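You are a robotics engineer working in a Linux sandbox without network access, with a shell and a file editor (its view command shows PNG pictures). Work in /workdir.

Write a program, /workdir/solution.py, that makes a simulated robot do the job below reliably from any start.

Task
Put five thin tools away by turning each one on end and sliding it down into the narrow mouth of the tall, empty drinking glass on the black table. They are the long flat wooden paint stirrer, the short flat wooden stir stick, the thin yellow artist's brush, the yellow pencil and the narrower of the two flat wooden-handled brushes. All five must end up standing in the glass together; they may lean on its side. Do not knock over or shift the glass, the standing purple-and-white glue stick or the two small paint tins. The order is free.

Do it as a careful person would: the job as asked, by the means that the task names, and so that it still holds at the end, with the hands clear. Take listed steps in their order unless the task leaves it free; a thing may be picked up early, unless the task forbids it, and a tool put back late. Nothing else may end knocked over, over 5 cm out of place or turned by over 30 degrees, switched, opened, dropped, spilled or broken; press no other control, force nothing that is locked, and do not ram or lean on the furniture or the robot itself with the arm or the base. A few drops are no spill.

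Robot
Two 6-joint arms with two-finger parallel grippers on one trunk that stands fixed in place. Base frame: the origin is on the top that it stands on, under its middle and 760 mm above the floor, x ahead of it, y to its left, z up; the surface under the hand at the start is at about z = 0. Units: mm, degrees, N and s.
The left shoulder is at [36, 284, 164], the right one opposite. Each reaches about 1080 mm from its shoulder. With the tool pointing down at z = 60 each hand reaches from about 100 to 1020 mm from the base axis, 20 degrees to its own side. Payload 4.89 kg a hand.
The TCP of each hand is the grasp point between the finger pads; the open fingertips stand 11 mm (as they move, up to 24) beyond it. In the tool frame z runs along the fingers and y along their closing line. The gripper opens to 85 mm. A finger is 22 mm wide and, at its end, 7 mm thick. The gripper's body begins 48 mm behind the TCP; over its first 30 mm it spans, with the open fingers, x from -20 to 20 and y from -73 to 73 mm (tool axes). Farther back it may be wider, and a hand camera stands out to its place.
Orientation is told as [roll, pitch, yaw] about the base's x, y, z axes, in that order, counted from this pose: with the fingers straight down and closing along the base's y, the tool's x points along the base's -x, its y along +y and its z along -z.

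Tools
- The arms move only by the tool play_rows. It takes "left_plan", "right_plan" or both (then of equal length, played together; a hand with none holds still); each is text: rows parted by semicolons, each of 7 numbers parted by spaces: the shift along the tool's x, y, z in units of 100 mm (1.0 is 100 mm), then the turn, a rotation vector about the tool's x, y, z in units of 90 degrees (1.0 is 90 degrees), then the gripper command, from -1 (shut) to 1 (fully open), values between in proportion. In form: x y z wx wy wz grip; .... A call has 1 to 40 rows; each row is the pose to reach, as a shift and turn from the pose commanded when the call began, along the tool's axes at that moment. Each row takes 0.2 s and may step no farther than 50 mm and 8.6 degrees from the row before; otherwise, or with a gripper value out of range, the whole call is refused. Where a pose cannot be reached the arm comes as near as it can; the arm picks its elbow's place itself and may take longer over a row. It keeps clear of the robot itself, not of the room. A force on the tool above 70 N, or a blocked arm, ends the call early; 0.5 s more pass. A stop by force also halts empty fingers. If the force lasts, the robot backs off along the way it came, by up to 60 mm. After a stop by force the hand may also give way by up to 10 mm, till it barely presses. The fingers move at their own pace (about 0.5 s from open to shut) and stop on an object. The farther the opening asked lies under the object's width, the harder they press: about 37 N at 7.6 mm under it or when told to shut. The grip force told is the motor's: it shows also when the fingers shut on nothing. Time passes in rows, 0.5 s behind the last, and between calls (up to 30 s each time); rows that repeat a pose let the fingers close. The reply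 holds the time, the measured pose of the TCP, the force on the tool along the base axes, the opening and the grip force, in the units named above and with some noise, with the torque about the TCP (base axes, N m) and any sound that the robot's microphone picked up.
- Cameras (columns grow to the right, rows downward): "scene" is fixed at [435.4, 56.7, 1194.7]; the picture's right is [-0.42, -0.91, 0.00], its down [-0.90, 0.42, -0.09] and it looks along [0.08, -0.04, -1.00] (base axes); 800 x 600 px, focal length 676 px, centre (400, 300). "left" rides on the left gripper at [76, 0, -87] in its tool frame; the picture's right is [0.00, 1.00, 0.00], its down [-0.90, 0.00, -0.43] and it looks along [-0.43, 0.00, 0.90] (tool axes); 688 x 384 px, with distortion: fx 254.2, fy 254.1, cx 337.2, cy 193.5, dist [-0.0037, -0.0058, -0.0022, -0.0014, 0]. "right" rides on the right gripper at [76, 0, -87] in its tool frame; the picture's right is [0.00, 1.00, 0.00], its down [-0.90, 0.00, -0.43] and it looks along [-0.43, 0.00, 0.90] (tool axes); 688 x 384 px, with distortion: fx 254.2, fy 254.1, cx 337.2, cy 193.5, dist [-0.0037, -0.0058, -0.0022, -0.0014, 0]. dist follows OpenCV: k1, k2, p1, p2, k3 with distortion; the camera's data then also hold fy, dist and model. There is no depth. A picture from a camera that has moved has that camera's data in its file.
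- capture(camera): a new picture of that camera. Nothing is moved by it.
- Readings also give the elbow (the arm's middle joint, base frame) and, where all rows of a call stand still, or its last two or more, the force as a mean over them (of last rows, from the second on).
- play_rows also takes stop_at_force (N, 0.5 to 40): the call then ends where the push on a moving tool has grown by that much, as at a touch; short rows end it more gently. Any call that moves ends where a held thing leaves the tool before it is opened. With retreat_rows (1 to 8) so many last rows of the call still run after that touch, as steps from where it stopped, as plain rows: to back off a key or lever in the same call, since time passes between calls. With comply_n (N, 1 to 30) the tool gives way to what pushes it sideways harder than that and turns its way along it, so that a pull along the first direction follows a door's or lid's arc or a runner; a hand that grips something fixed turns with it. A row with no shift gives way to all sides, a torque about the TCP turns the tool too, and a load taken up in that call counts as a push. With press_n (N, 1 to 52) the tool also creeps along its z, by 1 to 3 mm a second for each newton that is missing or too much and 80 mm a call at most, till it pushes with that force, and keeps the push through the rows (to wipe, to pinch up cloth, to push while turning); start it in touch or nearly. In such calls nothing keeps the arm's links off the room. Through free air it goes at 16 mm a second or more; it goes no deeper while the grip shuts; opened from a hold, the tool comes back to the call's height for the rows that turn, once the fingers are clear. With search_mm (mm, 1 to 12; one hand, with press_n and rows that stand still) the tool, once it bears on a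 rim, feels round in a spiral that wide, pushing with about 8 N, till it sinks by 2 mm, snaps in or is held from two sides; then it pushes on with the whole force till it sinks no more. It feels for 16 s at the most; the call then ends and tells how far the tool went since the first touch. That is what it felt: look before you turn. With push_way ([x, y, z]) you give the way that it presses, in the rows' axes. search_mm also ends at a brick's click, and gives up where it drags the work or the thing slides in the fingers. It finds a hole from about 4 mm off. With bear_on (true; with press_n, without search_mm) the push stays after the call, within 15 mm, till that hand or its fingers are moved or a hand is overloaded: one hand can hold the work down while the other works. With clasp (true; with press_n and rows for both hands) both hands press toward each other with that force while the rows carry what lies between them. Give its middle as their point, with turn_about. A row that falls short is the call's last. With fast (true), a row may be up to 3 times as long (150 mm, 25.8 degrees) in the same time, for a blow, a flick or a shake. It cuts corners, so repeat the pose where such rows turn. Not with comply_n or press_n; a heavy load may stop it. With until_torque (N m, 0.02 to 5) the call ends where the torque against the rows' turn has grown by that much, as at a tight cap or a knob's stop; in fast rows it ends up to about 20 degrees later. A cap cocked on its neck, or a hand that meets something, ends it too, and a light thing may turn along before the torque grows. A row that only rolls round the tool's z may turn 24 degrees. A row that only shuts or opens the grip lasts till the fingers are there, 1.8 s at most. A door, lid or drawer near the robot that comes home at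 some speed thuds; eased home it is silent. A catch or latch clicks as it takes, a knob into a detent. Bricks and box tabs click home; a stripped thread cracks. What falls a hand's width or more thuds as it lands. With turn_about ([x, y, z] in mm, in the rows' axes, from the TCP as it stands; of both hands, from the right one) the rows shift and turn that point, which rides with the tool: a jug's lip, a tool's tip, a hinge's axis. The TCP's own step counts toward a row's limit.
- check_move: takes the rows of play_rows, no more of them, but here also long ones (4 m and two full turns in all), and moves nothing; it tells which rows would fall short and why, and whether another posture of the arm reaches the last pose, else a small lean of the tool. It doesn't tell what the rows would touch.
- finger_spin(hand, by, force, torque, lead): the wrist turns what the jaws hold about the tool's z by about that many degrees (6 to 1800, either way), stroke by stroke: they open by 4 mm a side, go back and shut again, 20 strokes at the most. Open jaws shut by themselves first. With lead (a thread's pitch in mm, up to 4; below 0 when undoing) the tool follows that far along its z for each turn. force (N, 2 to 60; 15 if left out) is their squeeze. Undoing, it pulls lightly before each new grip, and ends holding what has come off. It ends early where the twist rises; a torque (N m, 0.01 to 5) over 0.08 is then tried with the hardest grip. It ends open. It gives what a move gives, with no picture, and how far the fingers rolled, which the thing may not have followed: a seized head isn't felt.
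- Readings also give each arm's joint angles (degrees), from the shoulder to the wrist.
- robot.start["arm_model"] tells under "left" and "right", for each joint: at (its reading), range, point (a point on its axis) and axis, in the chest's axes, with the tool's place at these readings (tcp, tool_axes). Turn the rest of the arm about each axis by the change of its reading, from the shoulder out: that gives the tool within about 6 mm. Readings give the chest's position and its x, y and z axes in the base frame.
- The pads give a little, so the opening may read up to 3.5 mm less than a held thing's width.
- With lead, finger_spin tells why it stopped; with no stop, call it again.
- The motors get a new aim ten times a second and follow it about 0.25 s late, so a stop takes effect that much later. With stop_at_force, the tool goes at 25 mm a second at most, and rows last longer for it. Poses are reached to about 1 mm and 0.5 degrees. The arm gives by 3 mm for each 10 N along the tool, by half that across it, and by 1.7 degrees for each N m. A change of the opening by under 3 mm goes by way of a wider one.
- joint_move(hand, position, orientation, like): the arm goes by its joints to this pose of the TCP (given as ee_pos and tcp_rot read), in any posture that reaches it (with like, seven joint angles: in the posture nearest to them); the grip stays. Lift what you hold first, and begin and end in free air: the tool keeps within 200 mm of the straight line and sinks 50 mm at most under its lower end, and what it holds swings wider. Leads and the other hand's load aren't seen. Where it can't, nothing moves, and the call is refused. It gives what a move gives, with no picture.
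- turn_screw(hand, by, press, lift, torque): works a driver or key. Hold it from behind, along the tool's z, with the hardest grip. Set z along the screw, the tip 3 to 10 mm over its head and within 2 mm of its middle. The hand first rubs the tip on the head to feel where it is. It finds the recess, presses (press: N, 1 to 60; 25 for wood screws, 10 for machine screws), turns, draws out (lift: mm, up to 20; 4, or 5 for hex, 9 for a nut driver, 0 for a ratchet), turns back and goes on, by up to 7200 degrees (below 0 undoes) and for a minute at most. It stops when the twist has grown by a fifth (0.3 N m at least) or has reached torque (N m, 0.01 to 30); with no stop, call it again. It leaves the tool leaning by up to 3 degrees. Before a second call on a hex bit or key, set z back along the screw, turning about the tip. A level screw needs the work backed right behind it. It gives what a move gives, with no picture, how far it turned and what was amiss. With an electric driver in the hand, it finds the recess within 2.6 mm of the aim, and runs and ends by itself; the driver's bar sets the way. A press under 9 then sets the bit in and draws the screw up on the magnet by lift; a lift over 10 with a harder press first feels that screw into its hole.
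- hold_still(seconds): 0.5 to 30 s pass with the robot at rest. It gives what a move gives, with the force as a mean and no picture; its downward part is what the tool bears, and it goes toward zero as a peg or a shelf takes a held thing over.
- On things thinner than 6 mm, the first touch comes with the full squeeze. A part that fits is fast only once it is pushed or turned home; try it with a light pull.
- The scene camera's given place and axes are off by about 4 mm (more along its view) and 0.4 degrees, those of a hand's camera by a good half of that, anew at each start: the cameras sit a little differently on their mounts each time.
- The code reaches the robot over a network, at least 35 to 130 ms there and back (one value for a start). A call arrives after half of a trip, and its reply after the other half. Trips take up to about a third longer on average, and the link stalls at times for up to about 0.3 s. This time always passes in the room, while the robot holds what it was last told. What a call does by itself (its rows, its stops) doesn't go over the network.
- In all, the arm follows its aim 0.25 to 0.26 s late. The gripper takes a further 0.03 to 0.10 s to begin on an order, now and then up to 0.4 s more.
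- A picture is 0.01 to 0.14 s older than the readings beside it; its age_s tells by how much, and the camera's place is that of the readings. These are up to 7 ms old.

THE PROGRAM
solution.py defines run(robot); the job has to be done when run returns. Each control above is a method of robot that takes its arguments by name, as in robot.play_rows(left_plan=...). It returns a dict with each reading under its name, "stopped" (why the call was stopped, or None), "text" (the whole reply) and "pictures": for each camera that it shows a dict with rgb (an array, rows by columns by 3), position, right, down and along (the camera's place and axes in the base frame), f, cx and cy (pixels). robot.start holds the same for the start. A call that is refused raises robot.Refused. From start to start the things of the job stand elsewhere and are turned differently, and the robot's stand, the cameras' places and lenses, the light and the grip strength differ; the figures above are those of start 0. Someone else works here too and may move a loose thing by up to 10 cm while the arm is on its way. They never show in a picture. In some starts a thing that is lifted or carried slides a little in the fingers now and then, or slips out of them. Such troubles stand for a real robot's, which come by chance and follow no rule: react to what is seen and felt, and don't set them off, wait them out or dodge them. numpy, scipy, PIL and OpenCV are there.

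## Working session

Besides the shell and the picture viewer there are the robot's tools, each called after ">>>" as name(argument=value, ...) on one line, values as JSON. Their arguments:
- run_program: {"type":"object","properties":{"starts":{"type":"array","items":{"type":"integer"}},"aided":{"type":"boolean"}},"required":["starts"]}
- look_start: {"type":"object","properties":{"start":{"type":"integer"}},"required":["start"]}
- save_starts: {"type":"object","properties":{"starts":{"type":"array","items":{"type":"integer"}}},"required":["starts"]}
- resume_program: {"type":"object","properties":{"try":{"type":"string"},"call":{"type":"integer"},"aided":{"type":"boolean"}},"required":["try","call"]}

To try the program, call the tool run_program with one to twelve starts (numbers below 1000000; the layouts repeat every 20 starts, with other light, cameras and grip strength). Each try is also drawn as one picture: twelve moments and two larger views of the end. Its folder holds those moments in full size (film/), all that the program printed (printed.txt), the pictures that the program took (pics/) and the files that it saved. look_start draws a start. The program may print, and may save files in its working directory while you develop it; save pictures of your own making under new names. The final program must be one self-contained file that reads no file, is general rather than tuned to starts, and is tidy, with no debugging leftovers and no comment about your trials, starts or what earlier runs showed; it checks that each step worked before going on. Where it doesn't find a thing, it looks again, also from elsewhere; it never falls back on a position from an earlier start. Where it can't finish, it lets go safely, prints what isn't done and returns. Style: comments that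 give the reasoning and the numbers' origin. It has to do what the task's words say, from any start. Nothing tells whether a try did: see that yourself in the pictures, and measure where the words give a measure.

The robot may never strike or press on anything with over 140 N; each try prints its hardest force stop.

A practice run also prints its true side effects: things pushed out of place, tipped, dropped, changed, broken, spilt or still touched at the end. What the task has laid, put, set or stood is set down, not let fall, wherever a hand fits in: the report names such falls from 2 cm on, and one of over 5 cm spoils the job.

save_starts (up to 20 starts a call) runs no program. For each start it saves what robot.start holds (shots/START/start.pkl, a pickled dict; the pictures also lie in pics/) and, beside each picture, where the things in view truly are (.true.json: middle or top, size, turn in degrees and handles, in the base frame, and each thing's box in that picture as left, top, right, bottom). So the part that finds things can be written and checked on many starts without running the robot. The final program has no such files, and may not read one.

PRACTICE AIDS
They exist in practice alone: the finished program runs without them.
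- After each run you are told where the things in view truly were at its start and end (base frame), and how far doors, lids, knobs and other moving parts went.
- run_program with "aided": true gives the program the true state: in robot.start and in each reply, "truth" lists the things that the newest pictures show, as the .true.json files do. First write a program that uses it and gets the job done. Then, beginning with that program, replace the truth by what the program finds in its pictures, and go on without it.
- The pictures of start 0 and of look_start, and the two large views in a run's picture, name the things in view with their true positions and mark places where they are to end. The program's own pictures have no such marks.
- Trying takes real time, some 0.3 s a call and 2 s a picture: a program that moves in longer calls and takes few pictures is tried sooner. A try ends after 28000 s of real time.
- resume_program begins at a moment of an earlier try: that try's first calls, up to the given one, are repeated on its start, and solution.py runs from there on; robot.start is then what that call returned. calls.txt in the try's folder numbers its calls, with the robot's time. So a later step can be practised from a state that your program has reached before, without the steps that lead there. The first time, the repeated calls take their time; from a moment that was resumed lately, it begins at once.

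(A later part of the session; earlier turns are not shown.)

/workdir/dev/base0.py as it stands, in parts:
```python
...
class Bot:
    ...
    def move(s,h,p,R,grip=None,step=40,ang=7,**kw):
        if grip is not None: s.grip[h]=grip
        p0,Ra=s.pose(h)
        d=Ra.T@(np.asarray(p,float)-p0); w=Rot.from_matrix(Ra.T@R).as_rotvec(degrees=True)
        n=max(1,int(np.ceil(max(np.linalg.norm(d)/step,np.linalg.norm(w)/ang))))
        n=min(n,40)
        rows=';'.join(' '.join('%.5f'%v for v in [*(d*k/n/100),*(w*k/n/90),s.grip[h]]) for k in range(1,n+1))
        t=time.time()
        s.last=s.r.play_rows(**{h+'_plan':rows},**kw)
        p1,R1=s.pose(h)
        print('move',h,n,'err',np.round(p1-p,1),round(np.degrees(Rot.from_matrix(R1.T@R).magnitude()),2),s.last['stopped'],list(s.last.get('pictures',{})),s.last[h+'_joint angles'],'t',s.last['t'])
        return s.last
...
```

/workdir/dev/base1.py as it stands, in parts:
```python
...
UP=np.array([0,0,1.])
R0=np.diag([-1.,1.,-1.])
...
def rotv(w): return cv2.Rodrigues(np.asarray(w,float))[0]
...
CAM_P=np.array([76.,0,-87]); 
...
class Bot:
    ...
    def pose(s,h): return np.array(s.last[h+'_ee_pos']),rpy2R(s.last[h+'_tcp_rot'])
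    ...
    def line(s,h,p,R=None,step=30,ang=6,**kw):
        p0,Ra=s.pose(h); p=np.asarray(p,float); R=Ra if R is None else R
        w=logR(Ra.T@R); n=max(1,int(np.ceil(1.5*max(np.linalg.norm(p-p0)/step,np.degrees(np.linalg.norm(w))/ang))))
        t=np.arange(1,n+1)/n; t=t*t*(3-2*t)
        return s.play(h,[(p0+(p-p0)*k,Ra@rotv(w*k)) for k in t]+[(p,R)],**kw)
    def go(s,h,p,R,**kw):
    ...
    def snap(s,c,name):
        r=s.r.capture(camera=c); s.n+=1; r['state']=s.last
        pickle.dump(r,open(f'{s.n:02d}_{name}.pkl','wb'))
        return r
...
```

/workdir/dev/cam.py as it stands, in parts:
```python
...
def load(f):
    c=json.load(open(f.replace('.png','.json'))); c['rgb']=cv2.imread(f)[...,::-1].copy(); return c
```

>>> run_program(starts=[0], aided=true)

```text
start 0: the program ran to its end; ended at 248 s after 111 calls; force stops 0; side effects: wide brush was pushed out of place; picture: runs/003_start0/film.png
truly, at the start (base frame, mm): wooden paint paddle middle [500.0, 230.0, 74.0], turned -90.0 degrees; tall glass middle [580.0, 120.0, 75.0], turned -90.0 degrees; round display stand middle [604.0, -166.0, 34.0], turned -90.0 degrees; yellow artist brush middle [375.0, -164.0, 42.0], turned 0.0 degrees; pencil middle [683.0, 106.0, 4.0], turned 48.0 degrees; narrow chip brush middle [382.0, -188.0, 46.0], turned -6.0 degrees; wooden stir stick middle [830.0, 50.0, 73.0], turned -90.0 degrees; glue stick middle [1026.0, 227.0, 49.0], turned -99.0 degrees; pearl paint flip lid middle [585.0, -268.0, 159.0], turned to -0.0 degrees (shut 0.0, open 150.0); gold glitter paint flip lid middle [565.0, -57.0, 159.0], turned to -0.0 degrees (shut 0.0, open 150.0); silver glitter paint flip lid middle [589.0, -88.0, 159.0], turned to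 -0.0 degrees (shut 0.0, open 150.0); gold paint flip lid middle [611.0, -222.0, 159.0], turned to -0.0 degrees (shut 0.0, open 150.0); black bottle cap middle [586.0, -268.0, 148.0], turned -86.0 degrees; brown jar lid middle [661.0, -140.0, 185.0], turned -89.0 degrees; black bottle cap middle [565.0, -57.0, 148.0], turned -93.0 degrees; black bottle cap middle [589.0, -88.0, 148.0], turned -76.0 degrees
truly, at the end (base frame, mm): wooden paint paddle middle [561.0, 131.0, 139.0], turned -4.0 degrees; tall glass middle [580.0, 120.0, 75.0], turned -90.0 degrees; round display stand middle [604.0, -166.0, 34.0], turned -90.0 degrees; yellow artist brush middle [590.0, 101.0, 104.0], turned -34.0 degrees; pencil middle [780.0, 82.0, 4.0], turned 45.0 degrees; narrow chip brush middle [371.0, -194.0, 42.0], turned -13.0 degrees; wooden stir stick middle [597.0, 111.0, 89.0], turned 147.0 degrees; glue stick middle [1026.0, 227.0, 49.0], turned -99.0 degrees; pearl paint flip lid middle [585.0, -268.0, 159.0], turned to -0.0 degrees (shut 0.0, open 150.0); black bottle cap middle [586.0, -268.0, 148.0], turned -86.0 degrees; silver paint flip lid middle [630.0, -285.0, 159.0], turned to -0.0 degrees (shut 0.0, open 150.0); black bottle cap middle [630.0, -285.0, 148.0], turned -70.0 degrees; gold glitter paint flip lid middle [565.0, -57.0, 159.0], turned to -0.0 degrees (shut 0.0, open 150.0); gold paint flip lid middle [611.0, -222.0, 159.0], turned to -0.0 degrees (shut 0.0, open 150.0); black bottle cap middle [565.0, -57.0, 148.0], turned -93.0 degrees; black bottle cap middle [611.0, -222.0, 148.0], turned -98.0 degrees
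truly, parts that move: pearl paint flip lid turns from 0 (shut) to 150 (open) degrees: -0 at the start, -0 to -0 on the way, -0 at the end; gold glitter paint flip lid turns from 0 (shut) to 150 (open) degrees: -0 at the start, -0 to -0 on the way, -0 at the end; silver glitter paint flip lid turns from 0 (shut) to 150 (open) degrees: -0 at the start, -0 to -0 on the way, -0 at the end; gold paint flip lid turns from 0 (shut) to 150 (open) degrees: -0 at the start, -0 to -0 on the way, -0 at the end; silver paint flip lid turns from 0 (shut) to 150 (open) degrees: -0 at the start, -0 to -0 on the way, -0 at the end
 in row 15 (left hand): the force on the tool changed by as much as was asked; the commanded pose now lies on the row's line, as far along as the tool got [  8.   6. 137. 201.  71. -12.] F [-0.4, -0.1, 0.9] open 26.3 37.0 t 235.9 fk [0.1 0.5 0. ]
t: 235.9
left_ee_pos: [553.8, 135.5, 242.9]
left_tcp_rot: [1.2, -60.7, -31.2]
left_ft_force: [-0.4, -0.1, 0.9]
left_moment: [0.0, -0.03, 0.01]
left_opening: 26.3
left_finger_force: 37.0
left_joint angles: [8.0, 5.7, 0.0, 136.8, 201.3, 71.1, -11.8]
left_elbow: [102.9, 407.7, 584.8]
right_ee_pos: [538.1, 45.8, 283.9]
right_tcp_rot: [-0.2, -24.5, 60.1]
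right_ft_force: [0.0, -0.1, -0.6]
right_moment: [0.04, -0.01, -0.03]
right_opening: 85.4
right_finger_force: 0.0
right_joint angles: [28.0, 11.7, 0.0, 94.9, 127.9, 77.5, -29.6]
right_elbow: [129.7, -371.5, 582.0]
left joints allow a turn about the tool's z of: [160.0, -180.0]
chest position: [-0.2, -0.0, 164.0]
chest axes: [[1.0, 0.0, 0.0], [0.0, 1.0, 0.0], [0.0, 0.0, 1.0]]
stopped in row 15 (left hand): the force on the tool changed by as much as was asked; the commanded pose now lies on the row's line, as far along as the tool got
  TRUTH in [('paddle', [568.0, 129.0, 139.0], 42.0, 90, [14.0, 264.0]), (' glass', [580.0, 120.0, 75.0], -90.0, 0, [0.0, 150.0]), (' brush', [590.0, 101.0, 104.0], -34.0, 86, [14.0, 194.0]), ('pencil', [780.0, 82.0, 4.0], 45.0, 126, [-2.0, 9.0]), (' brush', [371.0, -194.0, 42.0], -13.0, 26, [-3.0, 87.0]), (' stick', [597.0, 111.0, 89.0], 147.0, 84, [14.0, 163.0])]
jaw left 2 at [553.8 135.4 242.9] err [ 0.  -0.1  0. ] 0.5 None [  8.   6. 137. 202.  72. -11.] F [0.1, 0.0, -0.5] open 35.9 0.1 t 237.2 fk [ 0.2 -0.4  0.3]
 left 10 at [508.3 161.  271.9] err [ 0.1 -0.  -0.4] 0.0 None [  5.  -7. 142. 194.  68. -13.] F [-0.6, 0.0, 0.2] open 35.9 0.1 t 239.9 fk [ 0.  -0.6  0.4]
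 left 10 at [477.3 178.3 441.7] err [-0.5  0.2 -0.1] 0.0 None [  1. -29. 128. 156.  66. -16.] F [-0.5, 0.3, -0.1] open 35.9 0.2 t 242.5 fk [ 0.  -0.1  0.1]
  TRUTH out [('paddle', [561.0, 131.0, 139.0], -4.0, 94, [14.0, 264.0]), (' glass', [580.0, 120.0, 75.0], -90.0, 0, [0.0, 150.0]), (' brush', [590.0, 101.0, 104.0], -34.0, 86, [14.0, 194.0]), ('pencil', [780.0, 82.0, 4.0], 45.0, 126, [-2.0, 9.0]), (' brush', [371.0, -194.0, 42.0], -13.0, 26, [-3.0, 87.0]), (' stick', [597.0, 111.0, 89.0], 147.0, 84, [14.0, 163.0])]
 right 23 at [ 399.1 -399.8  419.5] err [-0.9  0.2 -0.5] 0.37 None [-20. -23.  97.  74.  90. -20.] F [0.0, 0.0, 0.2] open 85.4 0.0 t 247.9 fk [-0.2  0.  -0.1]
```

```bash
cd /workdir; grep -E "^(down|insert|jaw|  TRUTH)" runs/003_start0/printed.txt | sed -e 's/the force on the tool changed.*tool got/STOP/' -e "s/(' glass', \[580.0, 120.0, 75.0\], -90.0, 0, \[0.0, 150.0\])/G/" -e 's/\.0\b//g' | cut -c1-330
```

```text
  TRUTH wooden stir stick [('paddle', [500, 230, 74], -90, 0, [72, 76]), G, (' brush', [375, -164, 42], 0, 26, [-1, 86]), ('pencil', [683, 106, 4], 48, 0, [0, 8]), (' brush', [382, -188, 46], -6, 26, [-1, 94]), (' stick', [830, 50, 73], -90, 0, [72, 74])]
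down left 7 at [829.6 132.   87.7] err [-0.4  0.5 -0.6] 0.1 None [  2.  48.  65. 114.  60.  93.] F [-0.4, 0.1, 0.3] open 29.8 0.1 t 13.9 fk [0.3 0.9 0.5]
jaw left 2 at [829.5 132.   87.8] err [-0.1  0.   0.1] 0.5 None [  2.  48.  65. 115.  60.  93.] F [0.1, -0.2, 0.4] open 17.9 37.1 t 15.1 fk [0.4 0.9 0.3]
  TRUTH lifted [('paddle', [500, 230, 74], -90, 0, [72, 76]), G, (' brush', [375, -164, 42], 0, 26, [-1, 86]), ('pencil', [683, 106, 4], 48, 0, [0, 8]), (' brush', [382, -188, 46], -6, 26, [-1, 94]), (' stick', [830, 49, 135], -90, 1, [133, 136])]
  TRUTH hover [('paddle', [500, 230, 74], -90, 0, [72, 76]), G, (' brush', [375, -164, 42], 0, 26, [-1, 86]), ('pencil', [683, 106, 4], 48, 0, [0, 8]), (' brush', [382, -188, 46], -6, 26, [-1, 94]), (' stick', [591, 114, 247], -17, 90, [172, 322])]
insert left 21 at [580.2 120.5 171.6] err [-0.6  0.9 12.7] 0.48 stopped in row 14 (left hand): STOP [ 10.  20. 134. 211.  73. -11.] F [-1, 1.1, -0.1] open 17.9 37 t 40 fk [ 0.2 -0.6  0.4]
  TRUTH in [('paddle', [500, 230, 74], -90, 0, [72, 76]), G, (' brush', [375, -164, 42], 0, 26, [-1, 86]), ('pencil', [683, 106, 4], 48, 0, [0, 8]), (' brush', [382, -188, 46], -6, 26, [-1, 94]), (' stick', [591, 114, 89], 150, 88, [14, 164])]
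jaw left 2 at [580.1 120.5 171.5] err [-0.1  0.  -0.1] 0 None [ 10.  20. 134. 211.  73. -11.] F [-0.1, -0.7, 0.1] open 26.7 0.1 t 41.2 fk [-0.3 -0.4 -0.2]
  TRUTH out [('paddle', [500, 230, 74], -90, 0, [72, 76]), G, (' brush', [375, -164, 42], 0, 26, [-1, 86]), ('pencil', [683, 106, 4], 48, 0, [0, 8]), (' brush', [382, -188, 46], -6, 26, [-1, 94]), (' stick', [596, 110, 89], 140, 84, [14, 163])]
  TRUTH yellow artist brush [('paddle', [500, 230, 74], -90, 0, [72, 76]), G, (' brush', [375, -164, 42], 0, 26, [-1, 86]), ('pencil', [683, 106, 4], 48, 0, [0, 8]), (' brush', [382, -188, 46], -6, 26, [-1, 94]), (' stick', [596, 110, 89], 140, 84, [14, 163])]
down left 7 at [ 439.  -164.2   96.5] err [ 0.1 -0.9  0.1] 0.24 None [ 45.  34.  82. 113.  87.  45.] F [0.3, 0.5, 0.8] open 14.2 0 t 62.9 fk [-0.5 -0.1 -0.1]
jaw left 2 at [ 439.  -164.2   96.4] err [ 0.   0.  -0.1] 0 None [ 45.  34.  82. 113.  87.  45.] F [0.6, 0.5, 1.1] open 9.2 36.9 t 64.1 fk [-0.5 -0.1 -0. ]
  TRUTH lifted [('paddle', [500, 230, 74], -90, 0, [72, 76]), G, (' brush', [374, -162, 102], -1, 26, [59, 145]), ('pencil', [683, 106, 4], 48, 0, [0, 8]), (' brush', [376, -190, 45], -6, 25, [-1, 91]), (' stick', [596, 110, 89], 140, 84, [14, 163])]
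  TRUTH hover [('paddle', [500, 230, 74], -90, 0, [72, 76]), G, (' brush', [585, 104, 262], 159, 91, [172, 352]), ('pencil', [683, 106, 4], 48, 0, [0, 8]), (' brush', [376, -190, 45], -6, 25, [-1, 91]), (' stick', [596, 110, 89], 140, 84, [14, 163])]
insert left 22 at [570.4 108.9 185.9] err [-1.7  2.1 13.7] 1.27 stopped in row 14 (left hand): STOP [ 12.  17. 134. 207.  75. -10.] F [0.3, -0.4, 1] open 9.2 36.3 t 86.8 fk [ 0.3 -0.4  0.2]
  TRUTH in [('paddle', [500, 230, 74], -90, 0, [72, 76]), G, (' brush', [586, 101, 104], -61, 88, [14, 194]), ('pencil', [683, 106, 4], 48, 0, [0, 8]), (' brush', [376, -190, 45], -6, 25, [-1, 91]), (' stick', [597, 111, 89], 146, 83, [14, 163])]
jaw left 2 at [570.5 108.9 185.9] err [0.1 0.  0. ] 0 None [ 12.  17. 134. 207.  75. -10.] F [-0.6, 0.4, 0.2] open 18 0 t 88.2 fk [ 0.2 -0.4  0.2]
  TRUTH out [('paddle', [500, 230, 74], -90, 0, [72, 76]), G, (' brush', [587, 100, 104], -64, 87, [14, 194]), ('pencil', [683, 106, 4], 48, 0, [0, 8]), (' brush', [376, -190, 45], -6, 25, [-1, 91]), (' stick', [597, 111, 89], 146, 83, [14, 163])]
  TRUTH pencil [('paddle', [500, 230, 74], -90, 0, [72, 76]), G, (' brush', [587, 100, 104], -64, 87, [14, 194]), ('pencil', [780, 82, 4], 45, 126, [-2, 9]), (' brush', [376, -190, 45], -6, 25, [-1, 91]), (' stick', [597, 111, 89], 146, 83, [14, 163])]
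down left 7 at [738.9 166.5  27.1] err [ 1.  -0.4 -0.3] 0.1 None [ 3. 48. 68. 98. 69. 47.] F [0, -0.5, -0.2] open 29.8 0 t 110.9 fk [-0.2 -0.7 -0. ]
jaw left 2 at [738.8 166.5  27.1] err [-0.1  0.   0. ] 0 None [ 3. 48. 68. 98. 69. 47.] F [0.1, -0.2, 0.2] open 0 27.9 t 112.3 fk [-0.1 -0.3 -0.2]
  TRUTH lifted [('paddle', [500, 230, 74], -90, 0, [72, 76]), G, (' brush', [587, 100, 104], -64, 87, [14, 194]), ('pencil', [780, 82, 4], 45, 126, [-2, 9]), (' brush', [376, -190, 45], -6, 25, [-1, 91]), (' stick', [597, 111, 89], 146, 83, [14, 163])]
  TRUTH hover [('paddle', [500, 230, 74], -90, 0, [72, 76]), G, (' brush', [587, 100, 104], -64, 87, [14, 194]), ('pencil', [780, 82, 4], 45, 126, [-2, 9]), (' brush', [376, -190, 45], -6, 25, [-1, 91]), (' stick', [597, 111, 89], 146, 83, [14, 163])]
insert left 20 at [582.5 136.5 170.6] err [ 0.3 -0.  -0.4] 0.39 None [  7.  19. 135. 212.  70. -11.] F [0.4, -0.1, 0.4] open 0 28.2 t 137.6 fk [ 0.1 -0.   0.2]
  TRUTH in [('paddle', [500, 230, 74], -90, 0, [72, 76]), G, (' brush', [587, 100, 104], -64, 87, [14, 194]), ('pencil', [780, 82, 4], 45, 126, [-2, 9]), (' brush', [376, -190, 45], -6, 25, [-1, 91]), (' stick', [597, 111, 89], 146, 83, [14, 163])]
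jaw left 2 at [582.6 136.5 170.6] err [0.1 0.  0. ] 0 None [  7.  19. 135. 212.  70. -11.] F [-0.1, -0.2, -0.4] open 10.1 0.2 t 138.9 fk [-0.  -0.   0.2]
  TRUTH out [('paddle', [500, 230, 74], -90, 0, [72, 76]), G, (' brush', [590, 101, 104], -34, 86, [14, 194]), ('pencil', [780, 82, 4], 45, 126, [-2, 9]), (' brush', [376, -190, 45], -6, 25, [-1, 91]), (' stick', [597, 111, 89], 147, 84, [14, 163])]
  TRUTH narrow chip brush [('paddle', [500, 230, 74], -90, 0, [72, 76]), G, (' brush', [590, 101, 104], -34, 86, [14, 194]), ('pencil', [780, 82, 4], 45, 126, [-2, 9]), (' brush', [376, -190, 45], -6, 25, [-1, 91]), (' stick', [597, 111, 89], 147, 84, [14, 163])]
down left 7 at [ 437.2 -193.1  100.6] err [-0.3 -0.3  5.1] 0.22 stopped in row 6 (left hand): STOP [ 47.  37.  76. 110.  88.  41.] F [-0.2, -0.6, 0.9] open 32.9 0.7 t 160.4 fk [ 0.2 -0.  -0.4]
jaw left 2 at [ 436.1 -193.5  100.8] err [-1.1 -0.4  0.2] 0 None [ 47.  37.  76. 110.  88.  41.] F [0.1, 0.2, 1.8] open 0 26.8 t 161.6 fk [-0.2  0.1 -0.2]
  TRUTH lifted [('paddle', [500, 230, 74], -90, 0, [72, 76]), G, (' brush', [590, 101, 104], -34, 86, [14, 194]), ('pencil', [780, 82, 4], 45, 126, [-2, 9]), (' brush', [371, -194, 42], -13, 26, [-3, 87]), (' stick', [597, 111, 89], 147, 84, [14, 163])]
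  TRUTH hover [('paddle', [500, 230, 74], -90, 0, [72, 76]), G, (' brush', [590, 101, 104], -34, 86, [14, 194]), ('pencil', [780, 82, 4], 45, 126, [-2, 9]), (' brush', [371, -194, 42], -13, 26, [-3, 87]), (' stick', [597, 111, 89], 147, 84, [14, 163])]
insert left 20 at [568.4 126.5 170.2] err [ 0.2 -0.3  0.1] 0.22 None [  9.  18. 136. 210.  73. -11.] F [-0.3, -1, -0.5] open 0 29.6 t 184.8 fk [-0.   0.  -0.1]
  TRUTH in [('paddle', [500, 230, 74], -90, 0, [72, 76]), G, (' brush', [590, 101, 104], -34, 86, [14, 194]), ('pencil', [780, 82, 4], 45, 126, [-2, 9]), (' brush', [371, -194, 42], -13, 26, [-3, 87]), (' stick', [597, 111, 89], 147, 84, [14, 163])]
jaw left 2 at [568.4 126.5 170.2] err [0. 0. 0.] 0 None [  9.  18. 136. 210.  73. -11.] F [-0.9, -0.7, 0.9] open 9.9 0.1 t 186.2 fk [-0.   0.  -0.1]
  TRUTH out [('paddle', [500, 230, 74], -90, 0, [72, 76]), G, (' brush', [590, 101, 104], -34, 86, [14, 194]), ('pencil', [780, 82, 4], 45, 126, [-2, 9]), (' brush', [371, -194, 42], -13, 26, [-3, 87]), (' stick', [597, 111, 89], 147, 84, [14, 163])]
  TRUTH wooden paint paddle [('paddle', [500, 230, 74], -90, 0, [72, 76]), G, (' brush', [590, 101, 104], -34, 86, [14, 194]), ('pencil', [780, 82, 4], 45, 126, [-2, 9]), (' brush', [371, -194, 42], -13, 26, [-3, 87]), (' stick', [597, 111, 89], 147, 84, [14, 163])]
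down left 7 at [501.  333.8  88.5] err [ 1.  -0.7 -0.8] 0.26 None [-22.   5. 128. 121.  62.  65.] F [-0.3, 0.1, 0.6] open 40.2 0 t 209.6 fk [0.7 0.3 0.4]
jaw left 2 at [501.  333.7  88.5] err [ 0.  -0.1  0. ] 0 None [-22.   5. 128. 121.  62.  65.] F [-0.1, -1, -0.4] open 26.3 36.9 t 210.8 fk [-0.1  0.1 -0.1]
  TRUTH lifted [('paddle', [500, 231, 135], -90, 1, [132, 138]), G, (' brush', [590, 101, 104], -34, 86, [14, 194]), ('pencil', [780, 82, 4], 45, 126, [-2, 9]), (' brush', [371, -194, 42], -13, 26, [-3, 87]), (' stick', [597, 111, 89], 147, 84, [14, 163])]
  TRUTH hover [('paddle', [568, 128, 301], 156, 90, [176, 426]), G, (' brush', [590, 101, 104], -34, 86, [14, 194]), ('pencil', [780, 82, 4], 45, 126, [-2, 9]), (' brush', [371, -194, 42], -13, 26, [-3, 87]), (' stick', [597, 111, 89], 147, 84, [14, 163])]
insert left 21 at [553.8 135.5 242.9] err [ 1.8 -0.7 11.6] 0.61 stopped in row 15 (left hand): STOP [  8.   6. 137. 201.  71. -12.] F [-0.4, -0.1, 0.9] open 26.3 37 t 235.9 fk [0.1 0.5 0. ]
  TRUTH in [('paddle', [568, 129, 139], 42, 90, [14, 264]), G, (' brush', [590, 101, 104], -34, 86, [14, 194]), ('pencil', [780, 82, 4], 45, 126, [-2, 9]), (' brush', [371, -194, 42], -13, 26, [-3, 87]), (' stick', [597, 111, 89], 147, 84, [14, 163])]
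jaw left 2 at [553.8 135.4 242.9] err [ 0.  -0.1  0. ] 0.5 None [  8.   6. 137. 202.  72. -11.] F [0.1, 0, -0.5] open 35.9 0.1 t 237.2 fk [ 0.2 -0.4  0.3]
  TRUTH out [('paddle', [561, 131, 139], -4, 94, [14, 264]), G, (' brush', [590, 101, 104], -34, 86, [14, 194]), ('pencil', [780, 82, 4], 45, 126, [-2, 9]), (' brush', [371, -194, 42], -13, 26, [-3, 87]), (' stick', [597, 111, 89], 147, 84, [14, 163])]
```

View /workdir/runs/003_start0/film.png

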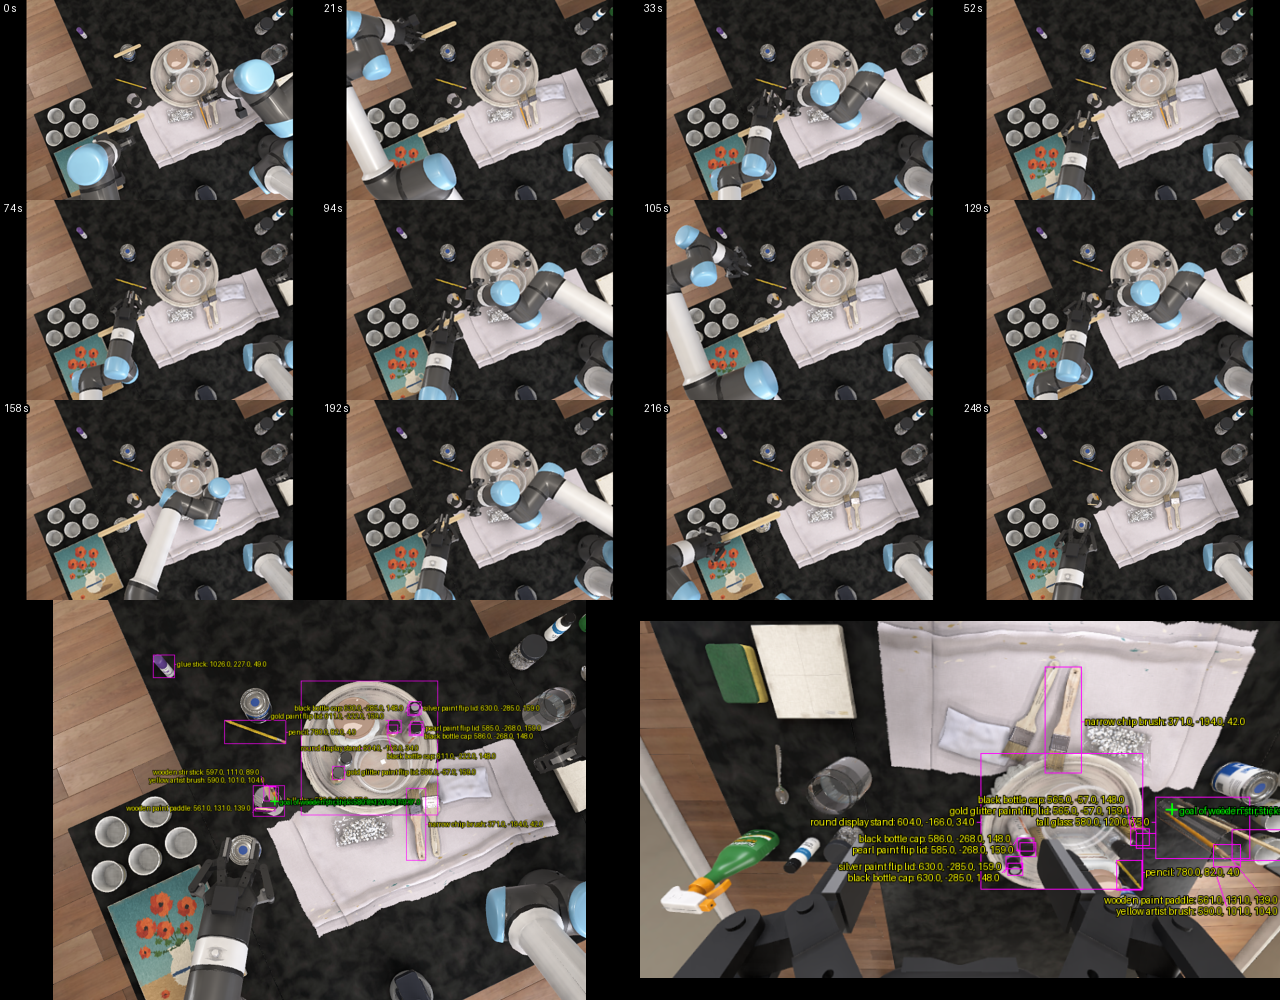

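```bash
cd /workdir; ls runs/003_start0/*.pkl | xargs -n1 basename | tr '\n' ' '; cat > dev/pk.py <<'E'
import sys,pickle,glob,cv2,numpy as np
# pk.py out cols scale run n[:crop] ...
out,cols,sc,run=sys.argv[1],int(sys.argv[2]),float(sys.argv[3]),sys.argv[4]
ims=[]
for a in sys.argv[5:]:
    n,*c=a.split(':'); f=glob.glob(f'{run}/{int(n):02d}_*.pkl')[0]
    im=list(pickle.load(open(f,'rb'))['pictures'].values())[0]['rgb']
    if c: x0,y0,x1,y1=map(int,c[0].split(',')); im=im[y0:y1,x0:x1]
    im=cv2.resize(im,None,fx=sc,fy=sc,interpolation=cv2.INTER_CUBIC); cv2.putText(im,f.split('/')[-1],(3,12),0,.45,(0,255,0)); ims.append(im)
h=max(i.shape[0] for i in ims); w=max(i.shape[1] for i in ims)
M=np.zeros((h*((len(ims)+cols-1)//cols),w*cols,3),np.uint8)
for k,i in enumerate(ims): M[k//cols*h:k//cols*h+i.shape[0],k%cols*w:k%cols*w+i.shape[1]]=i
cv2.imwrite(out,M[...,::-1])
E
C=190,0,490,384; python3 dev/pk.py pics/a.png 4 1.3 runs/003_start0 8:$C 9:$C 10:$C 22:$C 23:$C 24:$C 1:$C 3:$C; python3 dev/pk.py pics/b.png 2 1 runs/003_start0 4 5 11 12 34 35
```

```text
01_pre.pkl 02_shut.pkl 03_lift.pkl 04_obs.pkl 05_hover.pkl 06_in.pkl 07_out.pkl 08_pre.pkl 09_shut.pkl 10_lift.pkl 11_obs.pkl 12_hover.pkl 13_in.pkl 14_out.pkl 15_pre.pkl 16_shut.pkl 17_lift.pkl 18_obs.pkl 19_hover.pkl 20_in.pkl 21_out.pkl 22_pre.pkl 23_shut.pkl 24_lift.pkl 25_obs.pkl 26_hover.pkl 27_in.pkl 28_out.pkl 29_pre.pkl 30_shut.pkl 31_lift.pkl 32_obs.pkl 33_hover.pkl 34_in.pkl 35_out.pkl 
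```

View /workdir/pics/a.png

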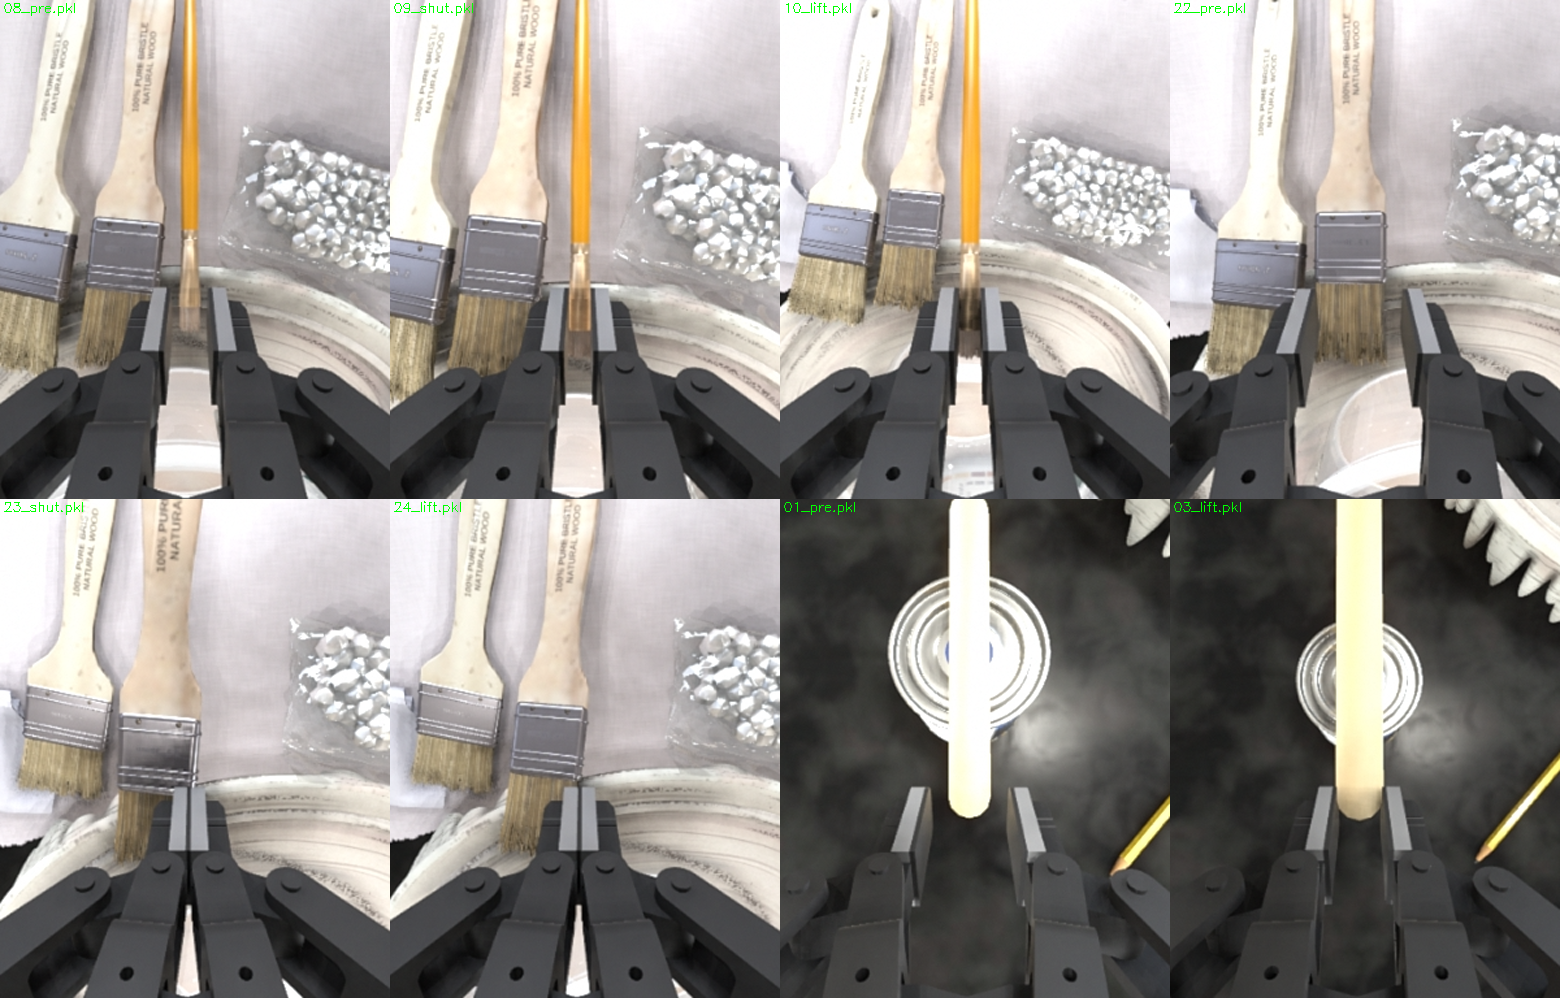

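View /workdir/pics/b.png

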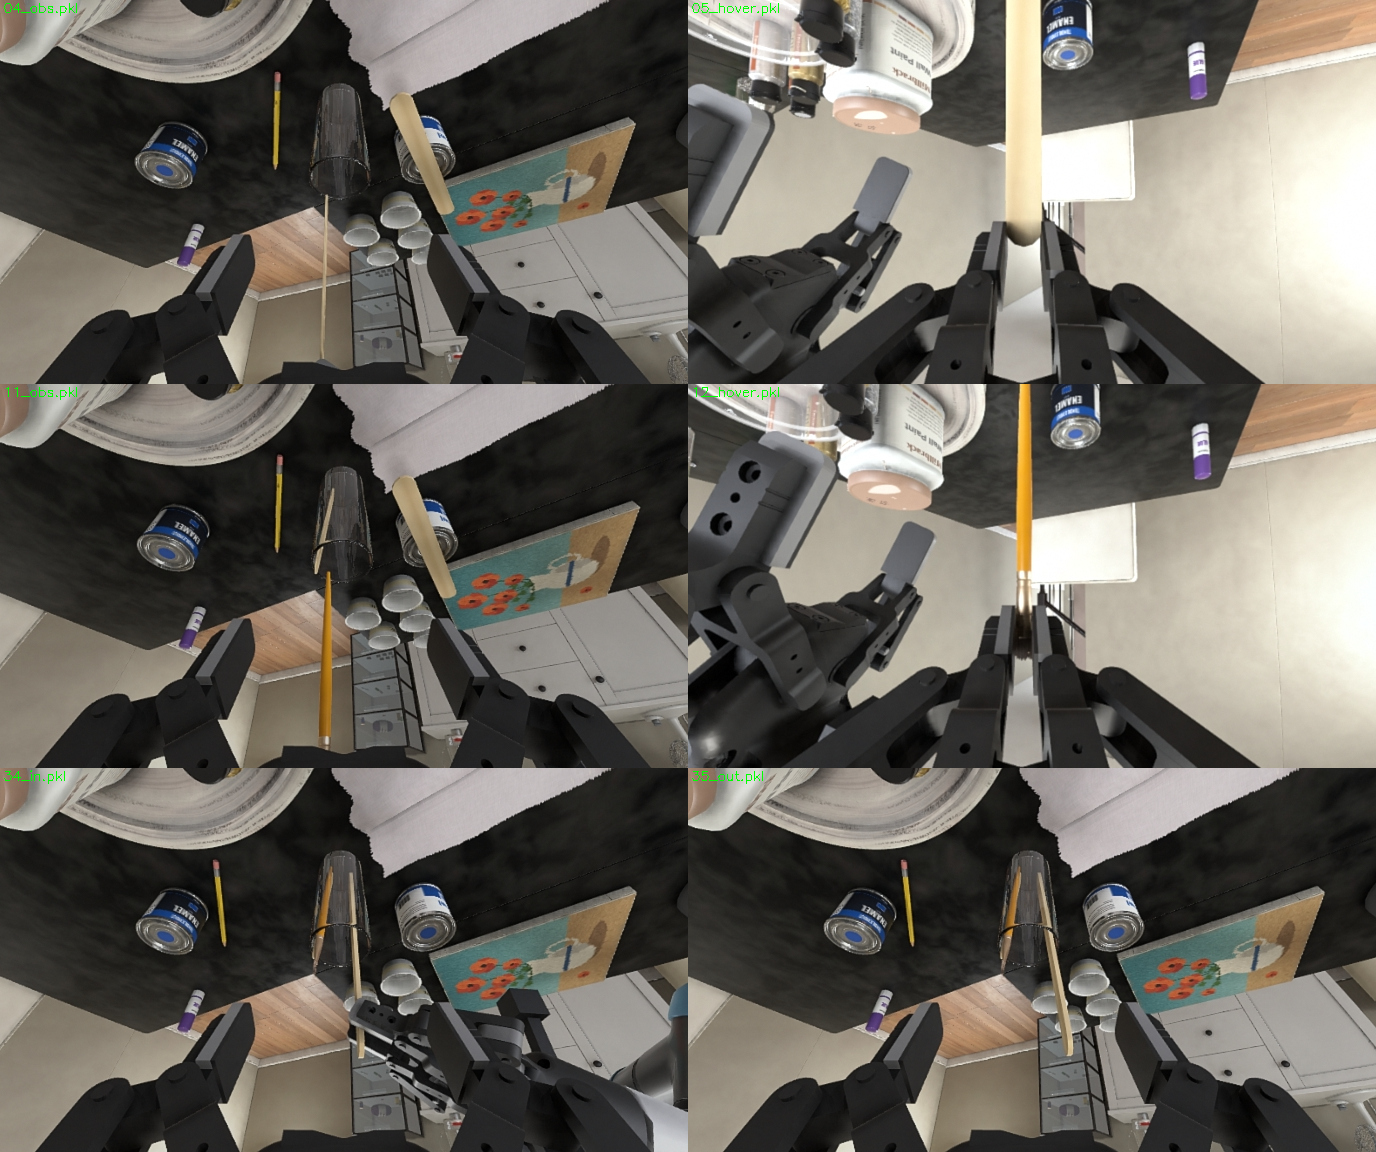

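```bash
cd /workdir; cat dev/base1.py > solution.py; cat >> solution.py <<'E'
def eye_pose(eye,yaw,tilt=0):
    R=rotv(UP*np.radians(yaw))@rotv([0,np.radians(tilt),0])@R0
    return np.asarray(eye,float)-R@CAM_P,R
def run(robot):
    b=Bot(robot)
    T={t['name']:t for t in robot.start['truth']}
    b.go('left',np.array([330,470,400.]),R0)
    for e,yaw,tilt in [((250,-200,380),0,0),((420,-330,400),90,0),((680,-250,400),70,-10),((400,-50,380),-80,10),((330,-130,270),10,25)]:
        b.go('right',*eye_pose(e,yaw,tilt)); b.snap('right','survey')
    b.go('right',np.array([330,-470,400.]),R0)
    b.snap('scene','scene')
    for e,yaw,tilt in [((400,330,400),0,0),((650,330,400),10,0),((800,330,380),-90,0),((720,80,380),-10,-10),((620,160,400),-90,10),((560,0,400),70,0),((420,80,400),0,0),((300,-80,380),-30,10)]:
        b.go('left',*eye_pose(e,yaw,tilt)); b.snap('left','survey')
    c=np.array(T['yellow artist brush']['centre'],float) if 'yellow artist brush' in T else np.array([375,-164,42.])
    for e,yaw,tilt in [((-40,-10,190),0,5),((-10,80,190),-70,5),((-10,-100,200),60,10)]:
        b.go('left',*eye_pose(c+e,yaw,tilt)); b.snap('left','brush')
    b.line('left',b.pose('left')[0]+UP*200)
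    g=np.array(T['tall glass']['centre'],float); g[2]=0
    for e,yaw,tilt in [((-60,0,330),0,5),((0,70,330),-90,5),((-20,-70,330),70,5)]:
        b.go('left',*eye_pose(g+e,yaw,tilt)); b.snap('left','glass')
E
```

```text
(no output)
```

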